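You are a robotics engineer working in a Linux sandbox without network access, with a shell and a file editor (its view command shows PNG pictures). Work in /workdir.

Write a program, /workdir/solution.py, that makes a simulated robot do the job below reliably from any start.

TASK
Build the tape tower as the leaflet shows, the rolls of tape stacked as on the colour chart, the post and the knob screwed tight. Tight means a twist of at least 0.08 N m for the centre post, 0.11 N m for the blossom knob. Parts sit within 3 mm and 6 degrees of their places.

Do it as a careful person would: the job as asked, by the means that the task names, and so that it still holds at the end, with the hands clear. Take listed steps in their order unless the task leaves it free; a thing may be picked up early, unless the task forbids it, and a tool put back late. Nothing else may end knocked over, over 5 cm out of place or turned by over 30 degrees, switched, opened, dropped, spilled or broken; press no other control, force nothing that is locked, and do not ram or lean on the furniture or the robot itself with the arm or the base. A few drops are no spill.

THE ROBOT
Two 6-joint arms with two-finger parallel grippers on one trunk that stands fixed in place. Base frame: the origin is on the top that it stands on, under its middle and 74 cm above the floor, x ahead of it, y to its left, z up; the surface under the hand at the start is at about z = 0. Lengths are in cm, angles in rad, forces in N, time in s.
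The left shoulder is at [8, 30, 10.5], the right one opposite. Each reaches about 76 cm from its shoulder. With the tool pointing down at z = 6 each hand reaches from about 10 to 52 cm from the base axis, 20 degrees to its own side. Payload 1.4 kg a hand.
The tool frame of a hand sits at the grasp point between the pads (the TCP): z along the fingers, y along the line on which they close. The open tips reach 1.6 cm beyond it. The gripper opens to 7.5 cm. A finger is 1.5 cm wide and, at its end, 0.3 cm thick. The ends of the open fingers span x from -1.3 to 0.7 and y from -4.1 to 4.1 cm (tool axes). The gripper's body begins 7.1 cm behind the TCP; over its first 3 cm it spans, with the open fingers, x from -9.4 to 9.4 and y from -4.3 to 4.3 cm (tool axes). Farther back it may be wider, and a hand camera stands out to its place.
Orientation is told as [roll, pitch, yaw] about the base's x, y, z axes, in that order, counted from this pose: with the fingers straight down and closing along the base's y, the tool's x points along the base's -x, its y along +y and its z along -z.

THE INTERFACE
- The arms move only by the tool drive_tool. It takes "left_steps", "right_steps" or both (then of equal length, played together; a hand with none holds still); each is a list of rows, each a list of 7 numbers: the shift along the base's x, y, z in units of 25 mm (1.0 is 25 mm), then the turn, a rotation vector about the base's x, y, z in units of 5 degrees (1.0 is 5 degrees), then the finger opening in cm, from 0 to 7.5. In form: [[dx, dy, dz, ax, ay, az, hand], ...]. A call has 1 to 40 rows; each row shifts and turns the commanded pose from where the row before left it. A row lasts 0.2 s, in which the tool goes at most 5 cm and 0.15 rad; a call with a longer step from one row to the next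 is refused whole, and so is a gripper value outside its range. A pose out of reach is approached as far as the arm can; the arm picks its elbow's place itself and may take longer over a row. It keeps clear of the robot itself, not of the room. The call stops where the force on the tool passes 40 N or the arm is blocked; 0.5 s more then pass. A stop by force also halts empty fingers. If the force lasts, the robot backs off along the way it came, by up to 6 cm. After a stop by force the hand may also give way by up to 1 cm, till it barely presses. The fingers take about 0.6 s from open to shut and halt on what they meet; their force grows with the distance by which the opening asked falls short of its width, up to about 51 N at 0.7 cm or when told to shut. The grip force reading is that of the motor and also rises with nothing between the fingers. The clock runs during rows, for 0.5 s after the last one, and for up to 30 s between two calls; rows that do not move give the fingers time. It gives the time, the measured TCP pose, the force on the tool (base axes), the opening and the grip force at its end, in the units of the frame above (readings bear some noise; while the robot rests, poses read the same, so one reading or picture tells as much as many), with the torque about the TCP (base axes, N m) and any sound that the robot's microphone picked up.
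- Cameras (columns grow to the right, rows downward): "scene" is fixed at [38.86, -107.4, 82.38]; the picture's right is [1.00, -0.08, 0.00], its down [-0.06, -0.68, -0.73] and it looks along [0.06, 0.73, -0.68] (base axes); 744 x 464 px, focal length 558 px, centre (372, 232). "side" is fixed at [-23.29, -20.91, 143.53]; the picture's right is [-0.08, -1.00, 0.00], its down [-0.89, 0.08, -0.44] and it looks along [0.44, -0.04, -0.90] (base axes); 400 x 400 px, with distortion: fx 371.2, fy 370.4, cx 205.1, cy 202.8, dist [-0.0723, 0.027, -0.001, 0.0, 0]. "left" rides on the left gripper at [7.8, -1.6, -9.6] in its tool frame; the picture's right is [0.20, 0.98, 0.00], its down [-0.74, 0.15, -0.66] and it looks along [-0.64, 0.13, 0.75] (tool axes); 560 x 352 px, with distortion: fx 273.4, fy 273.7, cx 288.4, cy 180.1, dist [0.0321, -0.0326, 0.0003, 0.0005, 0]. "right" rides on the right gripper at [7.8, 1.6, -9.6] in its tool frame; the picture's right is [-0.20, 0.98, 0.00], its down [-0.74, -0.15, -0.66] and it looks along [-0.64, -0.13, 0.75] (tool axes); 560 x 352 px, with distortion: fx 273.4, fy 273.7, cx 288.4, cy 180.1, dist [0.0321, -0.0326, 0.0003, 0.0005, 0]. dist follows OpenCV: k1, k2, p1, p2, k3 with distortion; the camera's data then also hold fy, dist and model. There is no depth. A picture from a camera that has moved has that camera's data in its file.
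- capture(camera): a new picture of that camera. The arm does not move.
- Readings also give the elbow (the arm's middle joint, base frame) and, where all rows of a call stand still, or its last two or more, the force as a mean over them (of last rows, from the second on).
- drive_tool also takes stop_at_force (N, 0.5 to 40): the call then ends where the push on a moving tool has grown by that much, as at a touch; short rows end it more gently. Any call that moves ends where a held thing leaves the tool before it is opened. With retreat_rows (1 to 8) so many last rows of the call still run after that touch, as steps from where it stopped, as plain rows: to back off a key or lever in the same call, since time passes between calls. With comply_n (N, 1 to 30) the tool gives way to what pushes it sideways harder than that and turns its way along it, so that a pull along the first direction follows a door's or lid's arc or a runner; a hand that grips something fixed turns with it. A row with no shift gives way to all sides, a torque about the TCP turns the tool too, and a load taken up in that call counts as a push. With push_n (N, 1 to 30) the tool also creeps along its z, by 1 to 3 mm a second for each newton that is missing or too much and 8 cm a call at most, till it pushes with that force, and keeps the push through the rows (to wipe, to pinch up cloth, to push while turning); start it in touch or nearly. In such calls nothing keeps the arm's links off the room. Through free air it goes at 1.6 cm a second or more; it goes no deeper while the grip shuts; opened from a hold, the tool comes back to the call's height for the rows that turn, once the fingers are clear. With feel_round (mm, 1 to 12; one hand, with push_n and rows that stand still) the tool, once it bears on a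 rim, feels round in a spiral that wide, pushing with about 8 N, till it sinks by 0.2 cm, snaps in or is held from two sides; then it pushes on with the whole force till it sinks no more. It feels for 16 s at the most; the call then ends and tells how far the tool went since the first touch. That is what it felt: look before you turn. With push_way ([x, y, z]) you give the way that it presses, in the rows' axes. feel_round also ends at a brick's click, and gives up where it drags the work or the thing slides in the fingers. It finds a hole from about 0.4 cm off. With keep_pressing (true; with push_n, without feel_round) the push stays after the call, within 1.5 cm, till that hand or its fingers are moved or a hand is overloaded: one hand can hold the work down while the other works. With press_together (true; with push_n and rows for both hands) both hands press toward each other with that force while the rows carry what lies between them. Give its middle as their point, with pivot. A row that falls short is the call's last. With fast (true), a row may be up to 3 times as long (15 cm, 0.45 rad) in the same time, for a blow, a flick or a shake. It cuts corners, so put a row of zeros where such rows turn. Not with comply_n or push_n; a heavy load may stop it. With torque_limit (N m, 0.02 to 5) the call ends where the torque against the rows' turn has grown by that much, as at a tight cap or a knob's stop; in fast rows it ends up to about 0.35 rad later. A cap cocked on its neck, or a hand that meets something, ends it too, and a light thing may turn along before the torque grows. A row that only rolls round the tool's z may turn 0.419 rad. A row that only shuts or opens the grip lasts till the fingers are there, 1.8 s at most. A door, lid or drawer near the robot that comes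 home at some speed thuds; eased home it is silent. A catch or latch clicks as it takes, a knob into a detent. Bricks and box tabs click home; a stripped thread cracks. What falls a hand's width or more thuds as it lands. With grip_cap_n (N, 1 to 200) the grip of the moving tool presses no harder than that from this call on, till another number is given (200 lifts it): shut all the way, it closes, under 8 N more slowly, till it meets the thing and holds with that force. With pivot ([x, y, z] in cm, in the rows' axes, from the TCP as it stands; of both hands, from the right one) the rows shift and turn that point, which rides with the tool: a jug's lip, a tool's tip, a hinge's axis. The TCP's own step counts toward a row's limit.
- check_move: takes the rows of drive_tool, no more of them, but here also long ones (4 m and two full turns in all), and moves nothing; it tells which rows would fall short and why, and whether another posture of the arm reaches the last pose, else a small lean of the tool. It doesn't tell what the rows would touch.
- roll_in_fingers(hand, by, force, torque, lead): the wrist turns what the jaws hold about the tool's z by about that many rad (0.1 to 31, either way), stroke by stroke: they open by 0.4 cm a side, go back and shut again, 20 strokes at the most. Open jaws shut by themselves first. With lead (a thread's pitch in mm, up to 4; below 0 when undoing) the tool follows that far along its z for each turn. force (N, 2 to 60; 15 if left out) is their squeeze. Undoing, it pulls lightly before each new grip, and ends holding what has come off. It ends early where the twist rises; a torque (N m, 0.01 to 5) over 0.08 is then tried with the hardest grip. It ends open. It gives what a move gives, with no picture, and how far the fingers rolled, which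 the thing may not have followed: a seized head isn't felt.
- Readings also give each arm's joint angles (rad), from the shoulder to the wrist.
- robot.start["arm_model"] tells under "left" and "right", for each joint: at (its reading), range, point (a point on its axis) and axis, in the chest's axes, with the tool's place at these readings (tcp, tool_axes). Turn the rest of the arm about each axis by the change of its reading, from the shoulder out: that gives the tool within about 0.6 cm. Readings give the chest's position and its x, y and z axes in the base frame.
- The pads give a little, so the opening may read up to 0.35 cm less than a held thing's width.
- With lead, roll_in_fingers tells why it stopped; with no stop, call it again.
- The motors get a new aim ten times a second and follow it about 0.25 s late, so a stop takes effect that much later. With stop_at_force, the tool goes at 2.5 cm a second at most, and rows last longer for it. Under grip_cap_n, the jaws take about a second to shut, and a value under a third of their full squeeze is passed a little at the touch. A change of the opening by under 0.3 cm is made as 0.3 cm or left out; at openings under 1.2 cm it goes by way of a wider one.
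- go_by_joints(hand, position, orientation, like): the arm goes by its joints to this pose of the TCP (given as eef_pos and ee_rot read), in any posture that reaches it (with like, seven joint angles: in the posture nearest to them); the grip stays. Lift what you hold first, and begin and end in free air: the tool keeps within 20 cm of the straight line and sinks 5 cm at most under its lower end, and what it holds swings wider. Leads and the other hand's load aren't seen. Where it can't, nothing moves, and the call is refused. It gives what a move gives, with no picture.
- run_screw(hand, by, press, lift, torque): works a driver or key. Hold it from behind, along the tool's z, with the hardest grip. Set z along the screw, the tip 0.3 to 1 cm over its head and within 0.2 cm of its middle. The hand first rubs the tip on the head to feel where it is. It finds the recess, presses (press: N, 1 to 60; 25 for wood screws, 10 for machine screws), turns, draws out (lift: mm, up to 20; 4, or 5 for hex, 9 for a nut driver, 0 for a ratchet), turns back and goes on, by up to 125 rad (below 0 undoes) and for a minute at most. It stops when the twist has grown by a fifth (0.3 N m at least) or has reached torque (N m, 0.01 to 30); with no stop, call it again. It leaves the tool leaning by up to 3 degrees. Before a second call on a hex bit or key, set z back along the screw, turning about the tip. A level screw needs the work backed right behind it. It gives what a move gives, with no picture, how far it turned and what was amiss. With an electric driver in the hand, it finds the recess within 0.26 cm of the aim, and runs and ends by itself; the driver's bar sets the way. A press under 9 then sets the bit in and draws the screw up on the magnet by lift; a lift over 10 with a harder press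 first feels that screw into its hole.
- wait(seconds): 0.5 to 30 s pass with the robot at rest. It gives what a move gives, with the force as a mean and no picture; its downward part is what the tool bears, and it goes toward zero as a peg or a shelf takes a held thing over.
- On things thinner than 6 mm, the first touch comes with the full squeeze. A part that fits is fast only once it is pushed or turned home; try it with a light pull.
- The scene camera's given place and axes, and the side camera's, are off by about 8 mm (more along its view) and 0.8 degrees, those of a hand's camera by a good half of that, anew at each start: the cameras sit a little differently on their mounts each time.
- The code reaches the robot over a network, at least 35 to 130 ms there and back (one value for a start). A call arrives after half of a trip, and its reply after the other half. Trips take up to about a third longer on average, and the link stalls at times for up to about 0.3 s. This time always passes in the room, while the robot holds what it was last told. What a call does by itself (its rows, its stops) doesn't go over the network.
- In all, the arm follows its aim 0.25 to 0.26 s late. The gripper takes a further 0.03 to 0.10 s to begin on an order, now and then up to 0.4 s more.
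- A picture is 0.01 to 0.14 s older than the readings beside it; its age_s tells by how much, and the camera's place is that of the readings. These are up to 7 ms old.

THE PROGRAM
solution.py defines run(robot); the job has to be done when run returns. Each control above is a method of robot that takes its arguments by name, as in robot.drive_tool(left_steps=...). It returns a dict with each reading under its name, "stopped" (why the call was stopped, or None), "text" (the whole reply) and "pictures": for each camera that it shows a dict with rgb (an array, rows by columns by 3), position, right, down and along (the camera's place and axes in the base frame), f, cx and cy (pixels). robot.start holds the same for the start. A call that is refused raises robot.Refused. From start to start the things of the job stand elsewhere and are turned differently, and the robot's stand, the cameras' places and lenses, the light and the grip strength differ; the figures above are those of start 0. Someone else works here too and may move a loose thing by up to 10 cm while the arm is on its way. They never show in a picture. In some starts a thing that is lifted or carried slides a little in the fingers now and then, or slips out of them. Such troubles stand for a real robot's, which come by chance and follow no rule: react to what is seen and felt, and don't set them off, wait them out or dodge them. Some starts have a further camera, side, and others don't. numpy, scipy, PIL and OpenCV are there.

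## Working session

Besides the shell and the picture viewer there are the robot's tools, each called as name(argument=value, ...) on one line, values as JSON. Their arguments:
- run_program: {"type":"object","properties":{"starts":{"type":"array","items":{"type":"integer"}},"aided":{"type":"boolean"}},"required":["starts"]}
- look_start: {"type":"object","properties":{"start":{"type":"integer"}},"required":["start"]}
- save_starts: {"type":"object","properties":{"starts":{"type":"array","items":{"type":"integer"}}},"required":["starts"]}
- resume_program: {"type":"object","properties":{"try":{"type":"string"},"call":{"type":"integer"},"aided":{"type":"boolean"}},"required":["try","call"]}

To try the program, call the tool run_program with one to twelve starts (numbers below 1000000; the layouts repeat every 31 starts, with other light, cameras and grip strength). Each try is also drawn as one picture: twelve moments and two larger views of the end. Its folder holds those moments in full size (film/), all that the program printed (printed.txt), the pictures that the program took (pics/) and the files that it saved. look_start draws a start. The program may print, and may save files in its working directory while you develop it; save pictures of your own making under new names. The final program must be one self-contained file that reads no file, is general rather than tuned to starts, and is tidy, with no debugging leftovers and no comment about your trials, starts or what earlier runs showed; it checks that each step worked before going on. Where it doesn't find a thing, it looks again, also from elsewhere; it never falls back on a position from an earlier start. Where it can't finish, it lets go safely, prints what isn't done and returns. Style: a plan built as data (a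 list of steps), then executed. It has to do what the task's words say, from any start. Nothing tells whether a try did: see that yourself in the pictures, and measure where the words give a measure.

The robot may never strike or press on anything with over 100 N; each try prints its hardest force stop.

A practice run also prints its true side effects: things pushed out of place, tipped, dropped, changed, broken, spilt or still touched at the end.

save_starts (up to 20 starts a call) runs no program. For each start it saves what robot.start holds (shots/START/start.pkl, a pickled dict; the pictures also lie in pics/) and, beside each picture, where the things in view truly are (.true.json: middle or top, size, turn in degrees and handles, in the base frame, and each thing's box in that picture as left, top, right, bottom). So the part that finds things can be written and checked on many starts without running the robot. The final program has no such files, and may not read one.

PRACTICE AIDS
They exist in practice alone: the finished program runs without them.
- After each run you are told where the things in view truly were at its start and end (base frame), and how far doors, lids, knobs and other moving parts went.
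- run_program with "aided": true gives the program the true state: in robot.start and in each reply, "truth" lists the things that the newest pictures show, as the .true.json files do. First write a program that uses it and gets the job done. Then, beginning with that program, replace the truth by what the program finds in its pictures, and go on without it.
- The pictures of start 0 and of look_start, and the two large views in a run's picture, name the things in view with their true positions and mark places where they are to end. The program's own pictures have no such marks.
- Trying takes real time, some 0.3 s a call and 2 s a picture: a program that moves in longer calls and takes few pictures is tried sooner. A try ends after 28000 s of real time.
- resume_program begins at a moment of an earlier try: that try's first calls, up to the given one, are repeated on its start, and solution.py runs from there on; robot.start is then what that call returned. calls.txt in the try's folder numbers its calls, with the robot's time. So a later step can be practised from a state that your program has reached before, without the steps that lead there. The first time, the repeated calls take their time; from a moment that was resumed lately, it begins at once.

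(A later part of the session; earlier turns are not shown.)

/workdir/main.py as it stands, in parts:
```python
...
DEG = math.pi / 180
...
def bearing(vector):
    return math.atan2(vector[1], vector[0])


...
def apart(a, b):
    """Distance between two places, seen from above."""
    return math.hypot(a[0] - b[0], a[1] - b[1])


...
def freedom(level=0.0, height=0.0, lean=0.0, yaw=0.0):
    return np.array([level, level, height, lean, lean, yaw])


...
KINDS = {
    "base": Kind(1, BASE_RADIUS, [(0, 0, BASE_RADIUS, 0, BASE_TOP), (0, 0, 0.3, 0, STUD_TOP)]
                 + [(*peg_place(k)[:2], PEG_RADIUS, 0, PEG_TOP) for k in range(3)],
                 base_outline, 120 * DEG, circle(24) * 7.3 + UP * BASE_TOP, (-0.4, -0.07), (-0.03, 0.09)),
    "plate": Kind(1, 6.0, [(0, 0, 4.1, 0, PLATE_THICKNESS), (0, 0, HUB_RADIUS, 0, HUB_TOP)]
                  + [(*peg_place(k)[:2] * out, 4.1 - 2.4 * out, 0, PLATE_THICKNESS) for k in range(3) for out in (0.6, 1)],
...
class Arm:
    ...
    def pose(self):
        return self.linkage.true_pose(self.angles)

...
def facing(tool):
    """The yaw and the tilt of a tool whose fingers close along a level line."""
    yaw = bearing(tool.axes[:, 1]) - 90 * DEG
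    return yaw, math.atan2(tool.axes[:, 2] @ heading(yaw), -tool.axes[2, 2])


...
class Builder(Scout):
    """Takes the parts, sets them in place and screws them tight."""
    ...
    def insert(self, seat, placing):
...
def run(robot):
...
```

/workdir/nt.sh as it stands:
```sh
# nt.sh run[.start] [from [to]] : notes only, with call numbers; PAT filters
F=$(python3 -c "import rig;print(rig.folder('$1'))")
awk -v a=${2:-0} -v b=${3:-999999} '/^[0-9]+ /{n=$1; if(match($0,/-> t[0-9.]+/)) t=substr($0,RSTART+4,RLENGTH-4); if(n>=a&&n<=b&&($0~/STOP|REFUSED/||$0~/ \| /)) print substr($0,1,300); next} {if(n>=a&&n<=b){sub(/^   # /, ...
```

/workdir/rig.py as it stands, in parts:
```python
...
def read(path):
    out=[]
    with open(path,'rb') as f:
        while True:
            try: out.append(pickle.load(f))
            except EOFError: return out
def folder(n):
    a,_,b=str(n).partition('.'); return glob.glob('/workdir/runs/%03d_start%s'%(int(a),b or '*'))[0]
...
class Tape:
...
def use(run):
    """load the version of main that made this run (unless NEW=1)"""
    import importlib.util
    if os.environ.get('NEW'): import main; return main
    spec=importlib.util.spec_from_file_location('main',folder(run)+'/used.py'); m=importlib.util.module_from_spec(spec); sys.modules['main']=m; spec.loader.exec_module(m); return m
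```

```bash
cd /workdir && ls runs/029_start19/film | head -20; sh nt.sh 29.19 640 | grep -A70 "fetch plate" | grep -v "DONE\|hover" | cut -c1-170 | head -75; echo; sh nt.sh 29.16 0 200 | grep -v "DONE\|hover" | head -50
```

```text
00_0s.png
01_40s.png
02_89s.png
03_125s.png
04_176s.png
05_246s.png
06_346s.png
07_478s.png
08_659s.png
09_774s.png
10_905s.png
11_1053s.png
685 fetch plate [56.22 -37.67 0] r 51 [-23.68 15.]
690 near [.08 -.08 .09] .41 77 [-.01 -.01 .] .60 54
693 hold [.11 .19 .77]
696 tower [-.12 .12 -.09] 1.7 z -.12 .44 31
696 inhand [-.26 -.05 0] [-.4 -.2 -11.8] .63 52 [-.25 -.06 -.04] [-.1 -.8 -11.7] .70 57
698 tower [.22 .01 .05] -1.6 z -.07 .68 19
698 inhand [0 -.01 -.01] [.1 -.3 .1] .57 47 [.01 -.02 -.04] [.2 -.6 .2] .61 50
712 REST plate .72
713 tower [-.06 .01 -.02] .1 z -.09 .57 20
713 inhand [.01 .04 .06] [.4 .6 -.2] .54 44 [.01 .04 .06] [.4 .6 -.2] .56 46
716 TROUBLE the tower doesn't show
718 tower [-.03 -.01 .03] -.8 z -.06 .63 19
718 inhand [-.01 . 0] [.2 .1 .] .61 50 [. -.01 -.02] [.2 . 0] .63 52
720 tower [.05 -.02 .01] .2 z -.04 .60 18
720 inhand [0 . 0] [0 . 0] .63 52 [. 0 -.01] [. -.1 .] .63 52
735 REST plate .35
738 tower [-.12 -.08 -.04] 3.3 z -.08 .77 46
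738 CONFIRM plate [0 . 0] .1 .74 35
738 fetch knob [36.97 -8.05 .] r 38 [35.31 10.]
743 near [.16 .04 .02] .54 70 [.04 -.04 .] .72 47
746 hold [-.07 .07 .65]
749 tower [-.01 -.07 .05] .1 z -.04 .83 35
749 inhand [.06 .03 .] [-.1 .3 .1] .50 24 [.18 -.04 -.2] [-.1 3.7 -.6] .54 28
751 tower [.03 .05 -.01] .0 z -.05 .81 34
751 inhand [. -.01 0] [-.1 .1 .6] .48 23 [.04 0 .01] [-.2 -1.6 .3] .53 26
761 REST knob .56
765 tower [-.11 -.09 -.01] -.2 z -.06 .72 42
765 CONFIRM knob [. 0 .38] .1 .63 41
768 tower [-.01 .22 .] .2 z -.06 .78 38
779 twists 0 [.08 .07 .05 .04 .08 .07 .05 .01 .05]
783 tower [.01 .04 .01] .1 z -.05 .71 35
794 twists 1 [.08 .08 .1 .05 .06 .07 .08 .06 .07]
798 tower [-.01 -.04 .01] -.0 z -.03 .77 36
810 twists 2 [.1 .09 .04 .12 .07 .04 .06 .08 .07]
814 tower [.02 .05 .01] .1 z -.02 .75 36
825 twists 3 [.07 .07 .05 .06 .03 .05 .07 .02 .05]
829 tower [. -.02 -.02] -.1 z -.04 .77 37
840 twists 4 [.08 . .05 .07 .07 .07 .1 .04 .06]
844 tower [-.01 -.01 .01] .2 z -.03 .69 33
855 twists 5 [.06 .02 .05 .09 .08 .08 .05 .02 .04]
859 tower [.02 .02 -.04] -.1 z -.08 .71 34
870 twists 6 [.05 .1 . .07 .09 .09 .11 .05 .04]
874 tower [0 -.09 .02] -.2 z -.06 .74 35
885 twists 7 [.07 .09 .09 .08 .09 .01 .09 .04 .07]
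889 tower [.04 .01 .02] .0 z -.04 .71 35
900 twists 8 [.1 .08 .07 .07 .06 .05 .07 -.01 .05]
904 tower [-.07 -.02 .] .5 z -.04 .72 34
915 twists 9 [.07 .09 .08 .05 .03 .07 .08 .05 .11]
919 tower [.04 .14 -.04] -.7 z -.08 .85 41
923 twists 10 [.08 .05 .03 .07 .08 .05 .11 .4 .32]
926 tower [.01 -.15 0] -.1 z -.08 .80 49

29 fetch post [38.26 -31.22 .] r 32 [-2.15 10.]
34 near [.05 .02 .05] .57 59 [. .05 .] .67 35
37 hold [-.15 -.1 -.14]
40 tower [.02 .15 -.12] .1 z -.12 .86 79
40 inhand [-.01 -.04 .] [.2 .4 0] .68 19 [-.22 .02 .4] [-.3 -3.8 0] .93 26
42 tower [.01 -.05 .02] .0 z -.10 .82 87
42 inhand [.01 . 0] [. -.1 0] .89 25 [.01 . -.02] [. .1 .] .89 25
48 REST post 1.82
49 tower [.04 -.01 -.04] -.1 z -.14 .89 96
49 inhand [.34 -.04 -.66] [.3 -.1 0] .60 18 [.46 -.03 -.67] [-.6 -12.1 0] .63 22
52 tower [-.06 .04 .05] .3 z -.09 .85 97
52 inhand [.02 -.03 .] [.1 0 0] .40 12 [-.3 .03 .59] [-.2 .8 .] .82 23
60 REST post 1.76
61 tower [-.01 .06 -.05] -.1 z -.13 .79 85
61 inhand [.32 -.04 -.59] [.5 -.1 0] .67 20 [.44 -.01 -.59] [-.6 -11.2 0] .79 26
64 tower [.01 -.05 .03] .1 z -.11 .85 97
64 inhand [. 0 .] [.2 -.1 0] .50 15 [-.3 .05 .55] [-.2 .6 .] .75 21
71 REST post 1.72
72 tower [.09 -.14 -.03] -.3 z -.13 .87 93
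72 inhand [.31 -.04 -.54] [.1 .2 0] .57 17 [.36 -.03 -.55] [-.3 -6.4 0] .68 21
75 tower [-.02 .05 .03] .2 z -.10 .89 99
75 inhand [.01 -.01 .] [.2 0 .] .57 17 [-.32 .05 .59] [-.2 -.5 0] .86 24
82 REST post 1.75
83 tower [-.03 -.03 -.05] -.1 z -.16 .81 89
83 inhand [.32 -.05 -.58] [.3 . 0] .57 17 [.45 -.02 -.59] [-.6 -11.4 0] .67 22
86 tower [0 .09 .03] .2 z -.12 .82 93
86 inhand [.01 -.03 .] [0 .1 0] .47 14 [-.32 .05 .59] [-.4 . .] .93 26
94 REST post 1.79
95 tower [-.08 .06 -.01] -.1 z -.13 .82 88
95 inhand [.31 -.05 -.59] [.4 -.1 .] .53 16 [.44 -.01 -.59] [-.5 -11.6 0] .74 25
98 tower [-.09 -.2 .08] -.1 z -.05 .71 79
98 inhand [. 0 0] [-.3 -1. 0] .57 20 [-.13 -.01 .25] [-.4 4.2 .] .78 25
106 REST post 1.46
107 tower [.06 .18 -.06] .3 z -.10 .76 88
107 inhand [.12 -.01 -.3] [.2 -.2 0] .56 18 [.17 . -.3] [. -5.4 0] .65 22
110 tower [-.02 -.05 .03] -.0 z -.08 .81 88
110 inhand [.01 .01 .] [.1 -.1 .] .61 19 [-.23 0 .55] [-.3 3.3 0] .80 24
116 REST post 1.64
117 tower [.09 -.02 -.05] -.1 z -.13 .82 91
117 inhand [.18 0 -.49] [.1 -.9 0] .61 20 [.23 0 -.49] [.3 -1.5 0] .77 24
120 tower [-.04 -.05 .06] -.1 z -.07 .84 93
120 inhand [-.01 0 .] [.1 . .] .61 19 [-.34 .03 .67] [.2 5.4 0] .89 25
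130 REST post .90
131 tower [.17 -.03 -.06] -.1 z -.13 .84 102
131 inhand [.11 -.03 .25] [0 .1 0] .73 19 [.15 -.03 .25] [-.4 -5. 0] .71 20
133 TROUBLE the part doesn't go on
136 tower [-.11 .11 .03] .0 z -.10 .87 86
136 inhand [.01 . .] [. 0 .] .81 21 [.1 -.01 -.08] [-.5 -4.7 0] .93 26
138 tower [0 .04 0] .1 z -.10 .81 87
138 inhand [-.01 . 0] [. 0 0] .81 21 [.14 -.01 -.2] [-.3 -3.6 0] .89 25
```

```bash
cd /workdir && PAT="fetch|inhand|REST|TROUB" sh nt.sh 29.19 0 690 | sed 's/inhand//; s/fetch \([a-z]*\).*/== \1/' | cut -c1-120; python3 - <<'E'
import rig,json
T=rig.read(rig.folder('29.19')+'/tape.pkl')
print(json.dumps(T[696][2]['truth'])[:900])
E
```

```text
23 == post
35  [.01 -.02 .] [.1 .5 0] .53 16 [-.21 .05 .43] [-.7 -3. 0] .93 28
37  [0 -.01 .] [-.1 . .] .80 24 [.29 -.05 -.45] [-1.1 -7. 0] .88 29
43 REST post 1.86
44  [.35 -.07 -.68] [.4 -.1 .] .60 18 [.41 -.05 -.68] [-.6 -5.6 0] .59 19
47  [.02 -.01 .] [.1 . 0] .53 16 [-.31 .08 .64] [-.3 .4 .] .83 25
53 REST post 1.75
54  [.25 -.06 -.55] [.3 -.2 .] .48 15 [.33 -.04 -.55] [-.9 -6.6 0] .75 24
57  [.01 -.01 .] [-.2 .3 .] .62 20 [-.3 .03 .64] [.4 6. 0] .83 25
63 REST post 1.86
64  [.33 -.08 -.69] [.4 -.2 .] .53 17 [.37 -.04 -.69] [-.3 -4.8 0] .66 21
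67  [.04 . .] [. -.4 0] .66 21 [-.05 .01 .24] [-.4 -1.6 0] .88 29
77 REST post .73
190 == spindle
201  [.06 . .] [.2 -.3 .] .84 27 [-.01 .03 .18] [.2 -2. .] .87 27
203  [-.02 .01 .] [0 .1 0] .74 23 [-.1 .04 .19] [. -1.7 .] .81 25
217 REST spindle -.13
220 == spindle
231  [. .01 0] [.2 -1. 0] .67 20 [.02 . .02] [0 -1.6 .] .77 23
233  [.01 -.01 0] [-.2 -.4 0] .60 18 [.02 -.01 -.01] [-.2 -.4 0] .67 20
241 REST spindle 1.47
242  [.06 -.02 -.13] [-.1 .8 0] .43 13 [.04 -.01 -.13] [.1 1.4 .] .50 15
245  [. -.01 .] [. .2 0] .57 17 [-.05 .01 .11] [.1 -.5 0] .63 19
259 REST spindle -.10
262 == spindle
264 == spindle
277  [-.01 -.02 0] [. -.7 0] .85 28 [-.18 .01 .19] [.4 2.5 0] .82 28
279  [. -.01 0] [-.2 -.2 0] .61 20 [0 -.01 .02] [-.5 -.8 0] .70 23
288 REST spindle 1.39
289  [-.19 0 -.07] [-.5 .2 .] .57 20 [-.23 . -.07] [-.3 1.4 0] .64 23
292  [-.02 . .] [-.1 .1 .] .72 26 [-.1 .02 .12] [.2 2. .] .78 28
304 REST spindle .26
307 == red
318  [0 .01 0] [.3 .4 0] .70 61 [.08 -.01 -.07] [.6 -.2 0] .78 69
320  [. . 0] [.3 -.1 .] .75 65 [.05 -.02 -.05] [.4 -.4 0] .87 77
337 REST red .63
340 == orange
342 == orange
353  [-.04 -.02 .] [-.1 -.8 0] .83 72 [-.04 -.03 .] [-.2 -.8 0] .79 69
355  [0 0 0] [-.1 -.1 .] .74 64 [.04 -.01 -.04] [-.4 -.4 0] .84 73
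370 REST orange .13
373 == yellow
384  [-.03 .01 0] [.2 .3 0] .66 58 [.13 -.02 -.14] [.3 -.5 0] .80 71
386  [. 0 0] [.1 . 0] .72 63 [.12 -.02 -.1] [.3 -.6 0] .80 71
401 REST yellow .09
404 == white
415  [.08 0 .] [0 -2. 0] .58 33 [.11 -.01 0] [. -3.1 0] .65 37
417  [.01 .01 .] [-.2 -.4 .] .56 32 [. .01 .03] [-.2 -.7 0] .63 36
429 REST white .16
432 == blue
443  [.03 -.03 0] [.4 -.1 0] .64 56 [.12 -.04 -.08] [.4 -.9 0] .64 56
445  [.01 .01 0] [.2 -.2 .] .67 58 [.07 0 -.06] [-.1 -.6 0] .67 59
463 REST blue .35
466 == teal
477  [.09 -.03 0] [.1 .4 .] .46 40 [.2 -.04 -.12] [.5 -.6 .] .61 53
479  [-.34 .03 -.01] [-.2 .3 .] .35 31 [.09 .03 -.47] [.7 -2.6 0] .71 66
493 REST teal .06
496 == green
507  [.03 -.02 0] [.4 .2 .] .60 52 [.16 -.03 -.12] [.6 -.6 0] .72 63
509  [.01 .02 -.01] [.3 -.1 0] .75 65 [.12 . -.11] [.3 -.8 0] .72 63
523 REST green .02
526 == grey
537  [-.08 -.03 0] [.1 .2 .] .45 39 [.11 -.02 -.21] [.9 -1. 0] .64 56
539  [. .01 .] [.3 -.1 0] .55 48 [.01 .01 -.01] [.4 -.1 0] .59 52
551 REST grey .08
554 == black
567  [-.03 . 0] [.2 .5 0] .71 63 [.18 -.03 -.14] [.2 -.3 .] .78 72
569  [.01 -.01 -.01] [-.1 0 0] .73 65 [.2 -.03 -.12] [.2 -.8 .] .83 76
586 REST black .52
589 == brown
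603  [.06 -.02 0] [.1 -.2 0] .72 64 [.13 -.03 -.06] [-.1 -.6 .] .76 68
605  [.01 . 0] [.1 -.2 0] .83 74 [.05 0 -.03] [.2 -.8 0] .81 73
622 REST brown .19
625 == purple
636  [.04 -.02 0] [.3 -.2 0] .72 63 [.13 -.01 -.09] [1. -1.5 .] .71 62
638  [.01 .01 0] [.3 -.5 .] .68 59 [.09 . -.08] [.5 -1.3 .] .80 70
651 REST purple .18
654 == pink
668  [.11 -.03 0] [. -.2 0] .84 78 [.23 -.04 -.06] [. -.6 0] .85 80
670  [.01 .01 0] [. -.2 0] .83 77 [.06 0 -.02] [. -.3 0] .87 82
682 REST pink -.04
685 == plate
[{"name": "wooden spindle", "centre": [31.2, -32.4, 5.8], "size": [2.7, 2.7, 7.5], "yaw": 43.0, "tilt": 0, "foot_top_z": [2.0, 9.5]}, {"name": "wooden spindle", "centre": [39.2, -30.3, 5.8], "size": [2.7, 2.7, 7.5], "yaw": 30.0, "tilt": 0, "foot_top_z": [2.0, 9.5]}, {"name": "wooden spindle", "centre": [33.3, -24.4, 5.8], "size": [2.7, 2.7, 7.5], "yaw": -95.0, "tilt": 0, "foot_top_z": [2.0, 9.5]}, {"name": "red tape roll", "centre": [33.2, -24.4, 2.8], "size": [4.1, 4.1, 1.5], "yaw": 126.0, "tilt": 0, "foot_top_z": [2.0, 3.5]}, {"name": "orange tape roll", "centre": [33.2, -24.3, 4.3], "size": [4.1, 4.1, 1.5], "yaw": -150.0, "tilt": 0, "foot_top_z": [3.5, 5.0]}, {"name": "yellow tape roll", "centre": [33.3, -24.4, 5.8], "size": [4.1, 4.1, 1.5], "yaw": 74.0, "tilt": 0, "foot_top_z": [5.0, 6.5]}, {"name": "white tape roll", "centre": [33.3, -24.4, 7.3], "size": [4.1, 4.1, 1.5], "yaw": 2.0,
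```

```bash
cd /workdir && export OMP_NUM_THREADS=1 OPENBLAS_NUM_THREADS=1; python3 ov.py 29.16 4 215 30 365 330 2.2 34:1 40:1 40:5 49:1
```

```text
tape over
```

View /workdir/v/a.png

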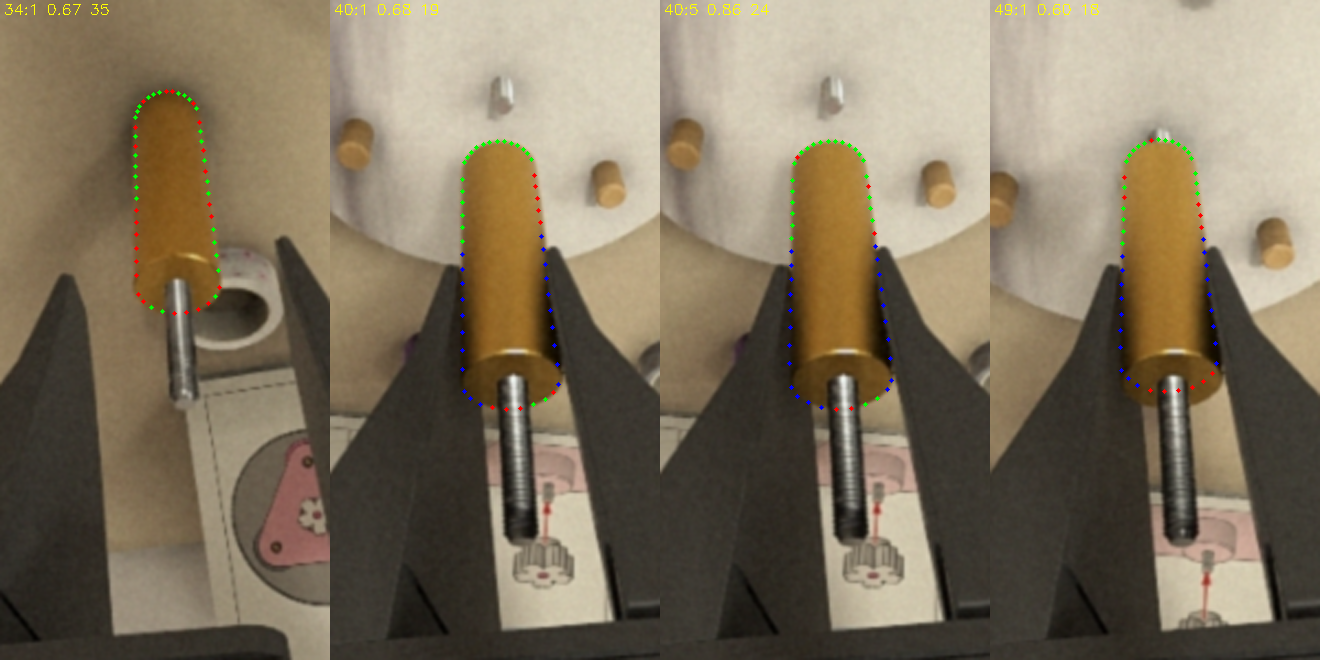

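```bash
cd /workdir && export OMP_NUM_THREADS=1 OPENBLAS_NUM_THREADS=1; python3 ov.py 29.19 2 60 0 520 300 1.4 696:0 698:0 713:0 738:0; cp v/a.png v/b.png;  PAT="tower|inhand|REST|TROUB|CONF" sh nt.sh 29.16 740 860 | grep -A22 -m1 -B3 "REST pink" | cut -c1-130; PAT="tower|inhand|REST|TROUB|CONF" sh nt.sh 29.15 760  | cut -c1-130; PAT="fetch|aside|TROU|haul|hover|near" sh nt.sh 29.26 690  | cut -c1-130
```

```text
Trouble while trying to put the top plate on: the tower doesn't show
tape over
748 REST pink .16
751 tower [-.06 . .1] -.4 z -.00 .54 71
751 CONFIRM pink [0 0 .08] .2 .66 33
762 tower [-.05 -.03 -.07] 1.2 z -.08 .61 17
762 inhand [.02 -.04 .] [. .1 .2] .51 40 [.03 -.05 .01] [.1 .2 .3] .60 47
764 tower [.11 .05 .03] -.4 z -.05 .72 21
764 inhand [.01 0 .] [.1 -.1 -.1] .53 41 [.01 0 .] [0 -.2 -.1] .54 42
773 REST plate 3.00
774 tower [.03 -.1 .05] -.3 z -.00 .58 18
774 inhand [-.11 .03 .06] [.5 2.7 -6.2] .33 26 [-.06 .01 .07] [-.4 4.7 -9.2] .53 41
777 tower [.07 .07 .05] .1 z .05 .57 29
777 inhand [0 . 0] [-.1 .1 -.1] .57 44 [. 0 -.01] [-.1 . 0] .56 43
793 REST plate -.08
796 tower [-.13 -.02 -.09] -1.9 z -.04 .79 41
796 CONFIRM plate [. . .01] .1 .86 37
808 tower [.02 -.07 .] -.1 z -.04 .84 47
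808 inhand [-.02 0 .] [-.2 -.9 7.5] .52 27 [.13 0 -.02] [-.1 -3.8 8.7] .62 32
810 tower [-.02 .04 -.03] -.1 z -.07 .87 52
810 inhand [-.01 0 0] [-.1 .5 1.2] .54 28 [-.02 -.01 -.01] [.1 2. 3.5] .58 31
818 REST knob 1.04
819 tower [-.02 -.01 -.04] .0 z -.11 .86 51
819 inhand [.03 -.01 -.06] [.1 .2 -.6] .56 29 [.02 -.04 -.06] [. 2.2 1.9] .63 33
822 tower [.01 .06 .07] .2 z -.04 .87 52
766 tower [.11 .21 -.06] 1.0 z -.16 .53 20
766 inhand [.12 -.04 .] [.5 -.9 -.5] .21 17 [.18 -.07 -.01] [.1 -.7 -8.] .67 59
768 tower [.01 .05 .02] -.1 z -.14 .63 17
768 inhand [. .01 .] [0 . .1] .56 49 [0 .01 .01] [-.1 .2 .1] .60 52
775 REST plate 3.15
776 TROUBLE the tower doesn't show
778 tower [-.01 -.13 -.06] -.0 z -.21 .57 16
778 inhand [0 0 .] [. -.1 .] .57 50 [.02 -.02 -.02] [.2 -.4 .1] .63 55
780 TROUBLE the tower doesn't show
782 tower [.03 .09 -.01] -.2 z -.22 .63 19
782 inhand [0 0 .] [.1 0 0] .59 51 [-.01 . .] [.1 . 0] .64 56
784 TROUBLE the tower doesn't show
786 TROUBLE the tower doesn't show
788 tower [. .07 -.05] .1 z -.26 .62 18
788 inhand [-.01 . 0] [.1 0 .1] .61 53 [0 0 0] [.1 0 .1] .66 57
790 TROUBLE the tower doesn't show
792 tower [-.02 -.01 .06] .2 z -.21 .61 17
792 inhand [. 0 0] [. . -.1] .60 52 [.01 0 -.01] [-.1 . -.1] .62 54
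794 tower [.08 -.05 .02] -.4 z -.19 .68 17
794 inhand [. . .] [0 .1 -.1] .67 58 [. . .01] [0 .1 -.1] .69 60
801 REST plate 3.19
802 TROUBLE the tower doesn't show
691 hover False [. . .]
693 fetch pink [28.56 -16.03 0] r 51 [-63.9 20.]
695 hover False [. . .]
695 fetch pink [28.56 -16.03 0] r 51 [-33.9 20.]
697 hover False [. . .]
699 fetch pink [28.74 -16.08 .] r 51 [-63.74 20.]
701 hover False [. . .]
701 fetch pink [28.74 -16.08 .] r 51 [-33.74 20.]
703 hover True [-.13 .11 .]
706 near [-.07 .02 .09] .31 59 [.28 -.1 .] .42 48
707 fetch pink [28.61 -15.97 .] r 51 [-93.82 20.]
709 hover False [. . .]
709 fetch pink [28.61 -15.97 .] r 51 [-123.82 30.]
711 hover False [. . .]
713 fetch pink [28.62 -15.94 .] r 51 [-63.79 20.]
715 hover False [. . .]
715 fetch pink [28.62 -15.94 .] r 51 [-33.79 20.]
717 hover False [. . .]
719 fetch pink [28.57 -16.04 0] r 51 [-63.89 20.]
721 hover False [. . .]
721 fetch pink [28.57 -16.04 0] r 51 [-33.89 20.]
723 hover False [. . .]
725 fetch pink [28.62 -16.06 0] r 51 [-63.85 20.]
727 hover False [. . .]
727 fetch pink [28.62 -16.06 0] r 51 [-33.85 20.]
729 hover True [-.01 -.01 .]
732 near [-.02 -.04 .11] .30 58 [.22 .05 .] .40 46
733 TROUBLE the part doesn't get there
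735 fetch pink [28.61 -16.07 .] r 51 [-93.87 20.]
737 hover False [. . .]
737 fetch pink [28.61 -16.07 .] r 51 [-123.87 30.]
739 hover False [. . .]
741 fetch pink [28.6 -16. .] r 51 [-63.85 20.]
743 hover False [. . .]
743 fetch pink [28.6 -16. .] r 51 [-33.85 20.]
745 hover False [. . .]
747 fetch pink [28.59 -16.08 0] r 51 [-63.9 20.]
749 hover False [. . .]
749 fetch pink [28.59 -16.08 0] r 51 [-33.9 20.]
751 hover False [. . .]
753 fetch pink [28.71 -15.93 0] r 51 [-63.7 20.]
755 hover False [. . .]
755 fetch pink [28.71 -15.93 0] r 51 [-33.7 20.]
757 hover False [. . .]
759 fetch pink [28.47 -15.89 0] r 51 [-63.92 15.]
761 hover True [.14 -.04 .]
764 near [.12 -.1 .16] .44 84 [. 0 .] .48 56
786 fetch plate [40.68 -1.69 .] r 47 [-72.43 15.]
788 hover True [-.01 -.03 .]
791 near [-.09 -.21 .05] .38 65 [.01 -.03 .] .01 1
792 fetch plate [40.67 -1.72 .] r 47 [2.54 15.]
794 hover False [. . .]
796 fetch plate [31.45 1.1 0] r 39 [-63.64 15.]
798 hover True [.06 -.06 .]
801 near [-.03 -.02 .09] .54 91 [-.01 -.06 0] .50 41
807 TROUBLE the tower doesn't show
809 TROUBLE the tower doesn't show
811 TROUBLE the tower doesn't show
813 TROUBLE the tower doesn't show
815 TROUBLE the tower doesn't show
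817 TROUBLE the tower doesn't show
```

View /workdir/v/b.png

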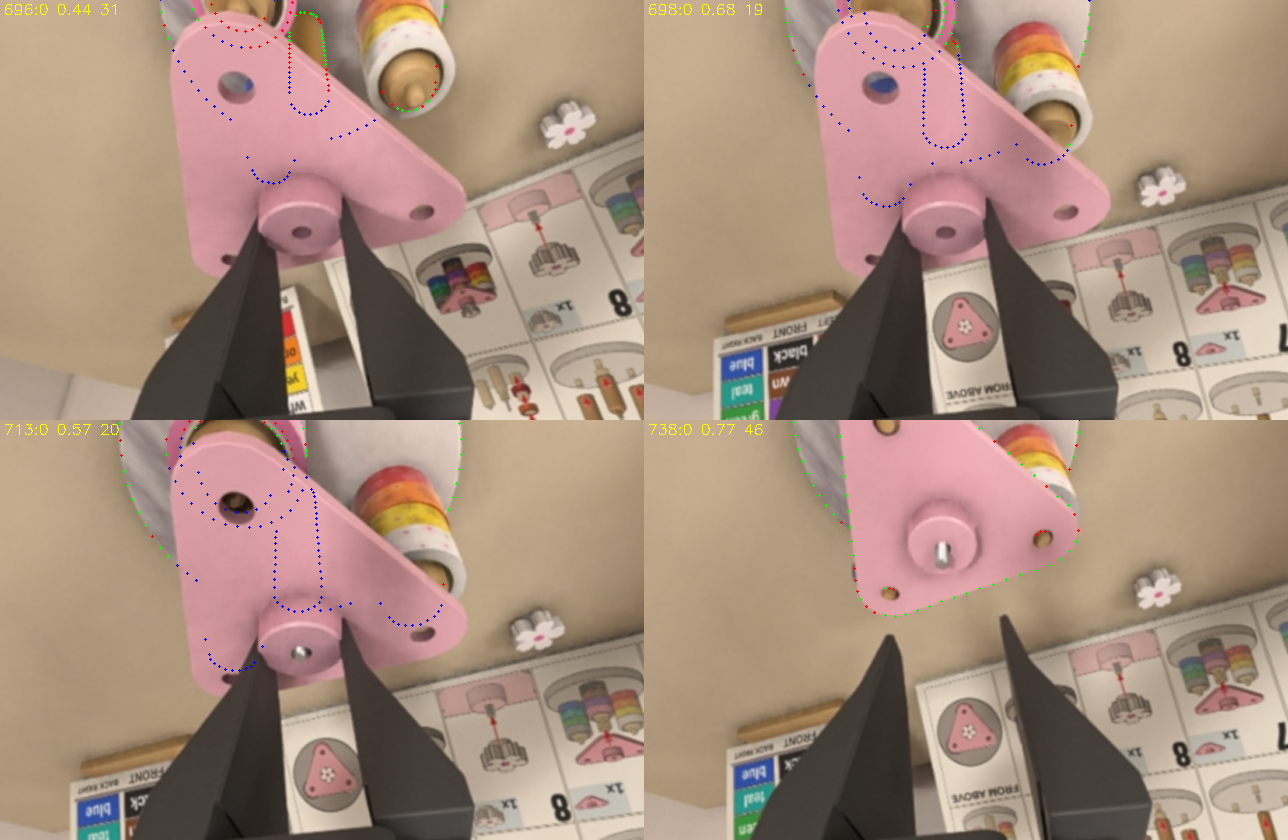

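```bash
cd /workdir && export OMP_NUM_THREADS=1 OPENBLAS_NUM_THREADS=1; python3 ov.py 29.26 3 130 0 430 230 1.45 695:0 697:0 703:0 706:1 711:0 764:1
```

```text
Trouble while trying to stack the purple roll at the front: no clear way
Trouble while trying to stack the pink roll at the front: the part doesn't get there
tape over
```

View /workdir/v/a.png

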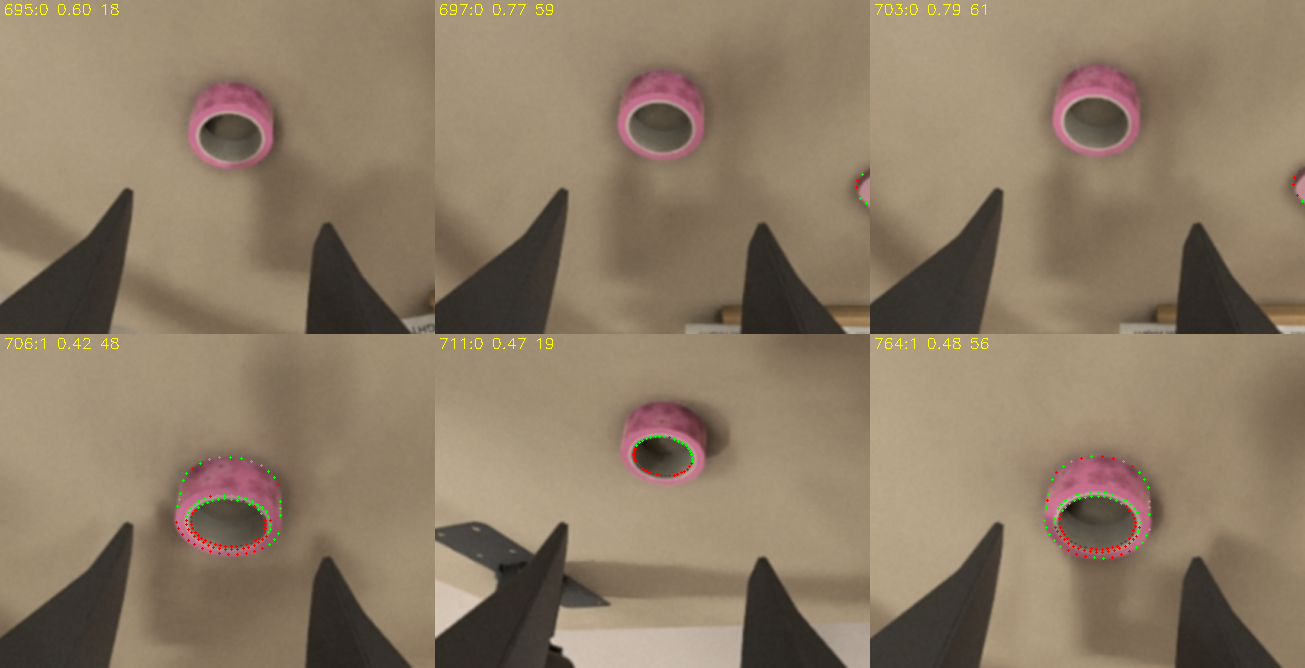

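```bash
cd /workdir && export OMP_NUM_THREADS=1 OPENBLAS_NUM_THREADS=1; cat > t24.py <<'E'
import sys; sys.path.insert(0,'/workdir')
import rig; main=rig.use(sys.argv[1]); import numpy as np,xd,pickle
from main import *
t=rig.Tape(None,sys.argv[1]); t.quiet=1; f0=main.fit; out=[]; B=[]
i0=Builder.__init__
def init(s,*a): i0(s,*a); B.append(s)
Builder.__init__=init
def fit(views,pose,outline,spread,posts=(),*a,**k):
    r=f0(views,pose,outline,spread,posts,*a,**k)
    if len(views)==2 and sys._getframe(1).f_code.co_name=='take':
        part=sys._getframe(1).f_locals['part']; fr=freedom(1,1,yaw=0.2 if KINDS[part.kind].period else 0)
        R=[f0(v,r.pose,outline,fr,posts,(8,5,4,2.5,2)) for v in ([views[0]],[views[1]],views)]
        print(t.n,part.kind[:5],'r %.0f sw %.0f tilt %.0f'%(apart(pose.at,B[0].foot),bearing(pose.at-B[0].foot)/DEG,facing(B[0].arm.pose)[1]/DEG),' | '.join('%.2f %.2f'%(x.pose.at[2],x.share) for x in R))
    return r
main.fit=fit
try: xd.run(t)
except rig.End as e: print(e)
print((B[0].arm.linkage.errors[:10]/DEG).round(2),B[0].arm.linkage.errors[10].round(2),B[0].eye.offset[:3].round(2),(B[0].eye.offset[3:]/DEG).round(2), len(B[0].eye.marks))
E
(python3 t24.py 29.26 > v/o1.txt &  python3 t24.py 29.16 > v/o2.txt; wait); grep -v Trouble v/o1.txt v/o2.txt -h
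```

```text
28 post r 36 sw -49 tilt 10 0.29 0.81 | 0.25 0.77 | 0.26 0.78
243 spind r 33 sw -41 tilt 10 -0.14 0.65 | -0.07 0.67 | 0.01 0.70
272 spind r 25 sw 32 tilt 10 -0.24 0.69 | -0.26 0.71 | -0.25 0.62
301 spind r 37 sw 34 tilt 10 -0.17 0.80 | -0.19 0.75 | -0.19 0.76
329 roll r 20 sw 64 tilt 10 0.12 0.86 | 0.09 0.84 | 0.08 0.84
362 roll r 42 sw -28 tilt 10 0.17 0.86 | 0.13 0.82 | 0.13 0.51
395 roll r 25 sw 15 tilt 10 0.17 0.83 | 0.02 0.81 | 0.02 0.79
427 roll r 40 sw -16 tilt 5 0.28 0.75 | 0.19 0.58 | 0.21 0.70
460 roll r 39 sw 1 tilt 10 0.14 0.78 | 0.02 0.84 | -0.01 0.49
493 roll r 30 sw -57 tilt 10 0.37 0.66 | 0.21 0.78 | 0.23 0.74
525 roll r 39 sw -73 tilt 10 0.45 0.74 | 0.27 0.82 | 0.25 0.70
555 roll r 48 sw 37 tilt 15 0.30 0.75 | 0.16 0.84 | 0.15 0.75
588 roll r 34 sw 16 tilt 20 0.00 0.83 | -0.03 0.88 | -0.05 0.72
621 roll r 45 sw -56 tilt 11 0.36 0.76 | 0.27 0.80 | 0.33 0.56
661 roll r 12 sw 0 tilt -14 0.41 0.85 | 0.20 0.70 | 0.35 0.51
706 roll r 51 sw -64 tilt 21 0.29 0.86 | 0.35 0.86 | 0.45 0.53
732 roll r 51 sw -64 tilt 21 0.40 0.70 | 0.38 0.81 | 0.45 0.49
764 roll r 51 sw -64 tilt 16 0.30 0.74 | 0.38 0.68 | 0.43 0.54
791 plate r 47 sw -42 tilt 16 0.08 0.74 | -0.00 0.03 | 0.08 0.37
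801 plate r 39 sw -49 tilt 15 0.06 0.65 | 0.08 0.60 | 0.10 0.53
Not done: put the top plate on
Not done: set the blossom knob on the post
Not done: screw the blossom knob tight
Not done: take the hand clear
[-0.01 -0.21 -3.82 -0.72 -0.67  0.24 -0.13 -0.42 -0.23 -0.59] -0.29 [-0.06  0.01 -0.38] [-0.22  0.12 -0.05] 45
34 post r 32 sw -2 tilt 10 0.32 0.75 | 0.19 0.73 | 0.09 0.58
281 spind r 55 sw 54 tilt 25 0.03 0.79 | -0.04 0.75 | -0.09 0.59
321 spind r 47 sw 38 tilt 15 -0.05 0.76 | 0.08 0.51 | -0.12 0.49
349 spind r 48 sw 47 tilt 15 -0.14 0.81 | -0.09 0.77 | -0.09 0.49
377 roll r 35 sw 74 tilt 10 0.34 0.68 | 0.27 0.68 | 0.27 0.72
408 roll r 37 sw -52 tilt 10 0.33 0.80 | 0.09 0.74 | 0.12 0.68
447 roll r 26 sw 78 tilt 10 0.34 0.57 | 0.19 0.59 | 0.20 0.67
477 roll r 40 sw -1 tilt 10 0.14 0.66 | 0.04 0.49 | 0.20 0.57
505 roll r 10 sw 18 tilt -5 0.55 0.69 | 0.08 0.61 | 0.19 0.60
538 roll r 39 sw 42 tilt 10 0.53 0.76 | 0.19 0.73 | 0.18 0.68
571 roll r 28 sw -61 tilt 10 0.36 0.78 | 0.08 0.73 | 0.13 0.69
604 roll r 44 sw 31 tilt 10 0.55 0.71 | 0.19 0.76 | 0.29 0.66
632 roll r 56 sw 44 tilt 25 0.25 0.85 | 0.19 0.83 | 0.16 0.80
664 roll r 30 sw 51 tilt 10 0.40 0.74 | 0.15 0.73 | 0.18 0.70
697 roll r 40 sw 14 tilt 10 0.48 0.65 | 0.09 0.68 | 0.05 0.58
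727 roll r 19 sw -33 tilt 10 0.15 0.75 | 0.04 0.68 | 0.05 0.68
756 plate r 37 sw -25 tilt 10 -0.04 0.62 | -0.03 0.58 | -0.02 0.60
801 knob r 38 sw 61 tilt 10 0.46 0.78 | 0.39 0.78 | 0.22 0.66
[ 0.03  0.38 -0.71  1.84  3.26  0.25  0.12  0.1   0.26 -0.92] -0.33 [ 0.   -0.33  0.15] [ 0.28  0.1  -0.03] 42
```

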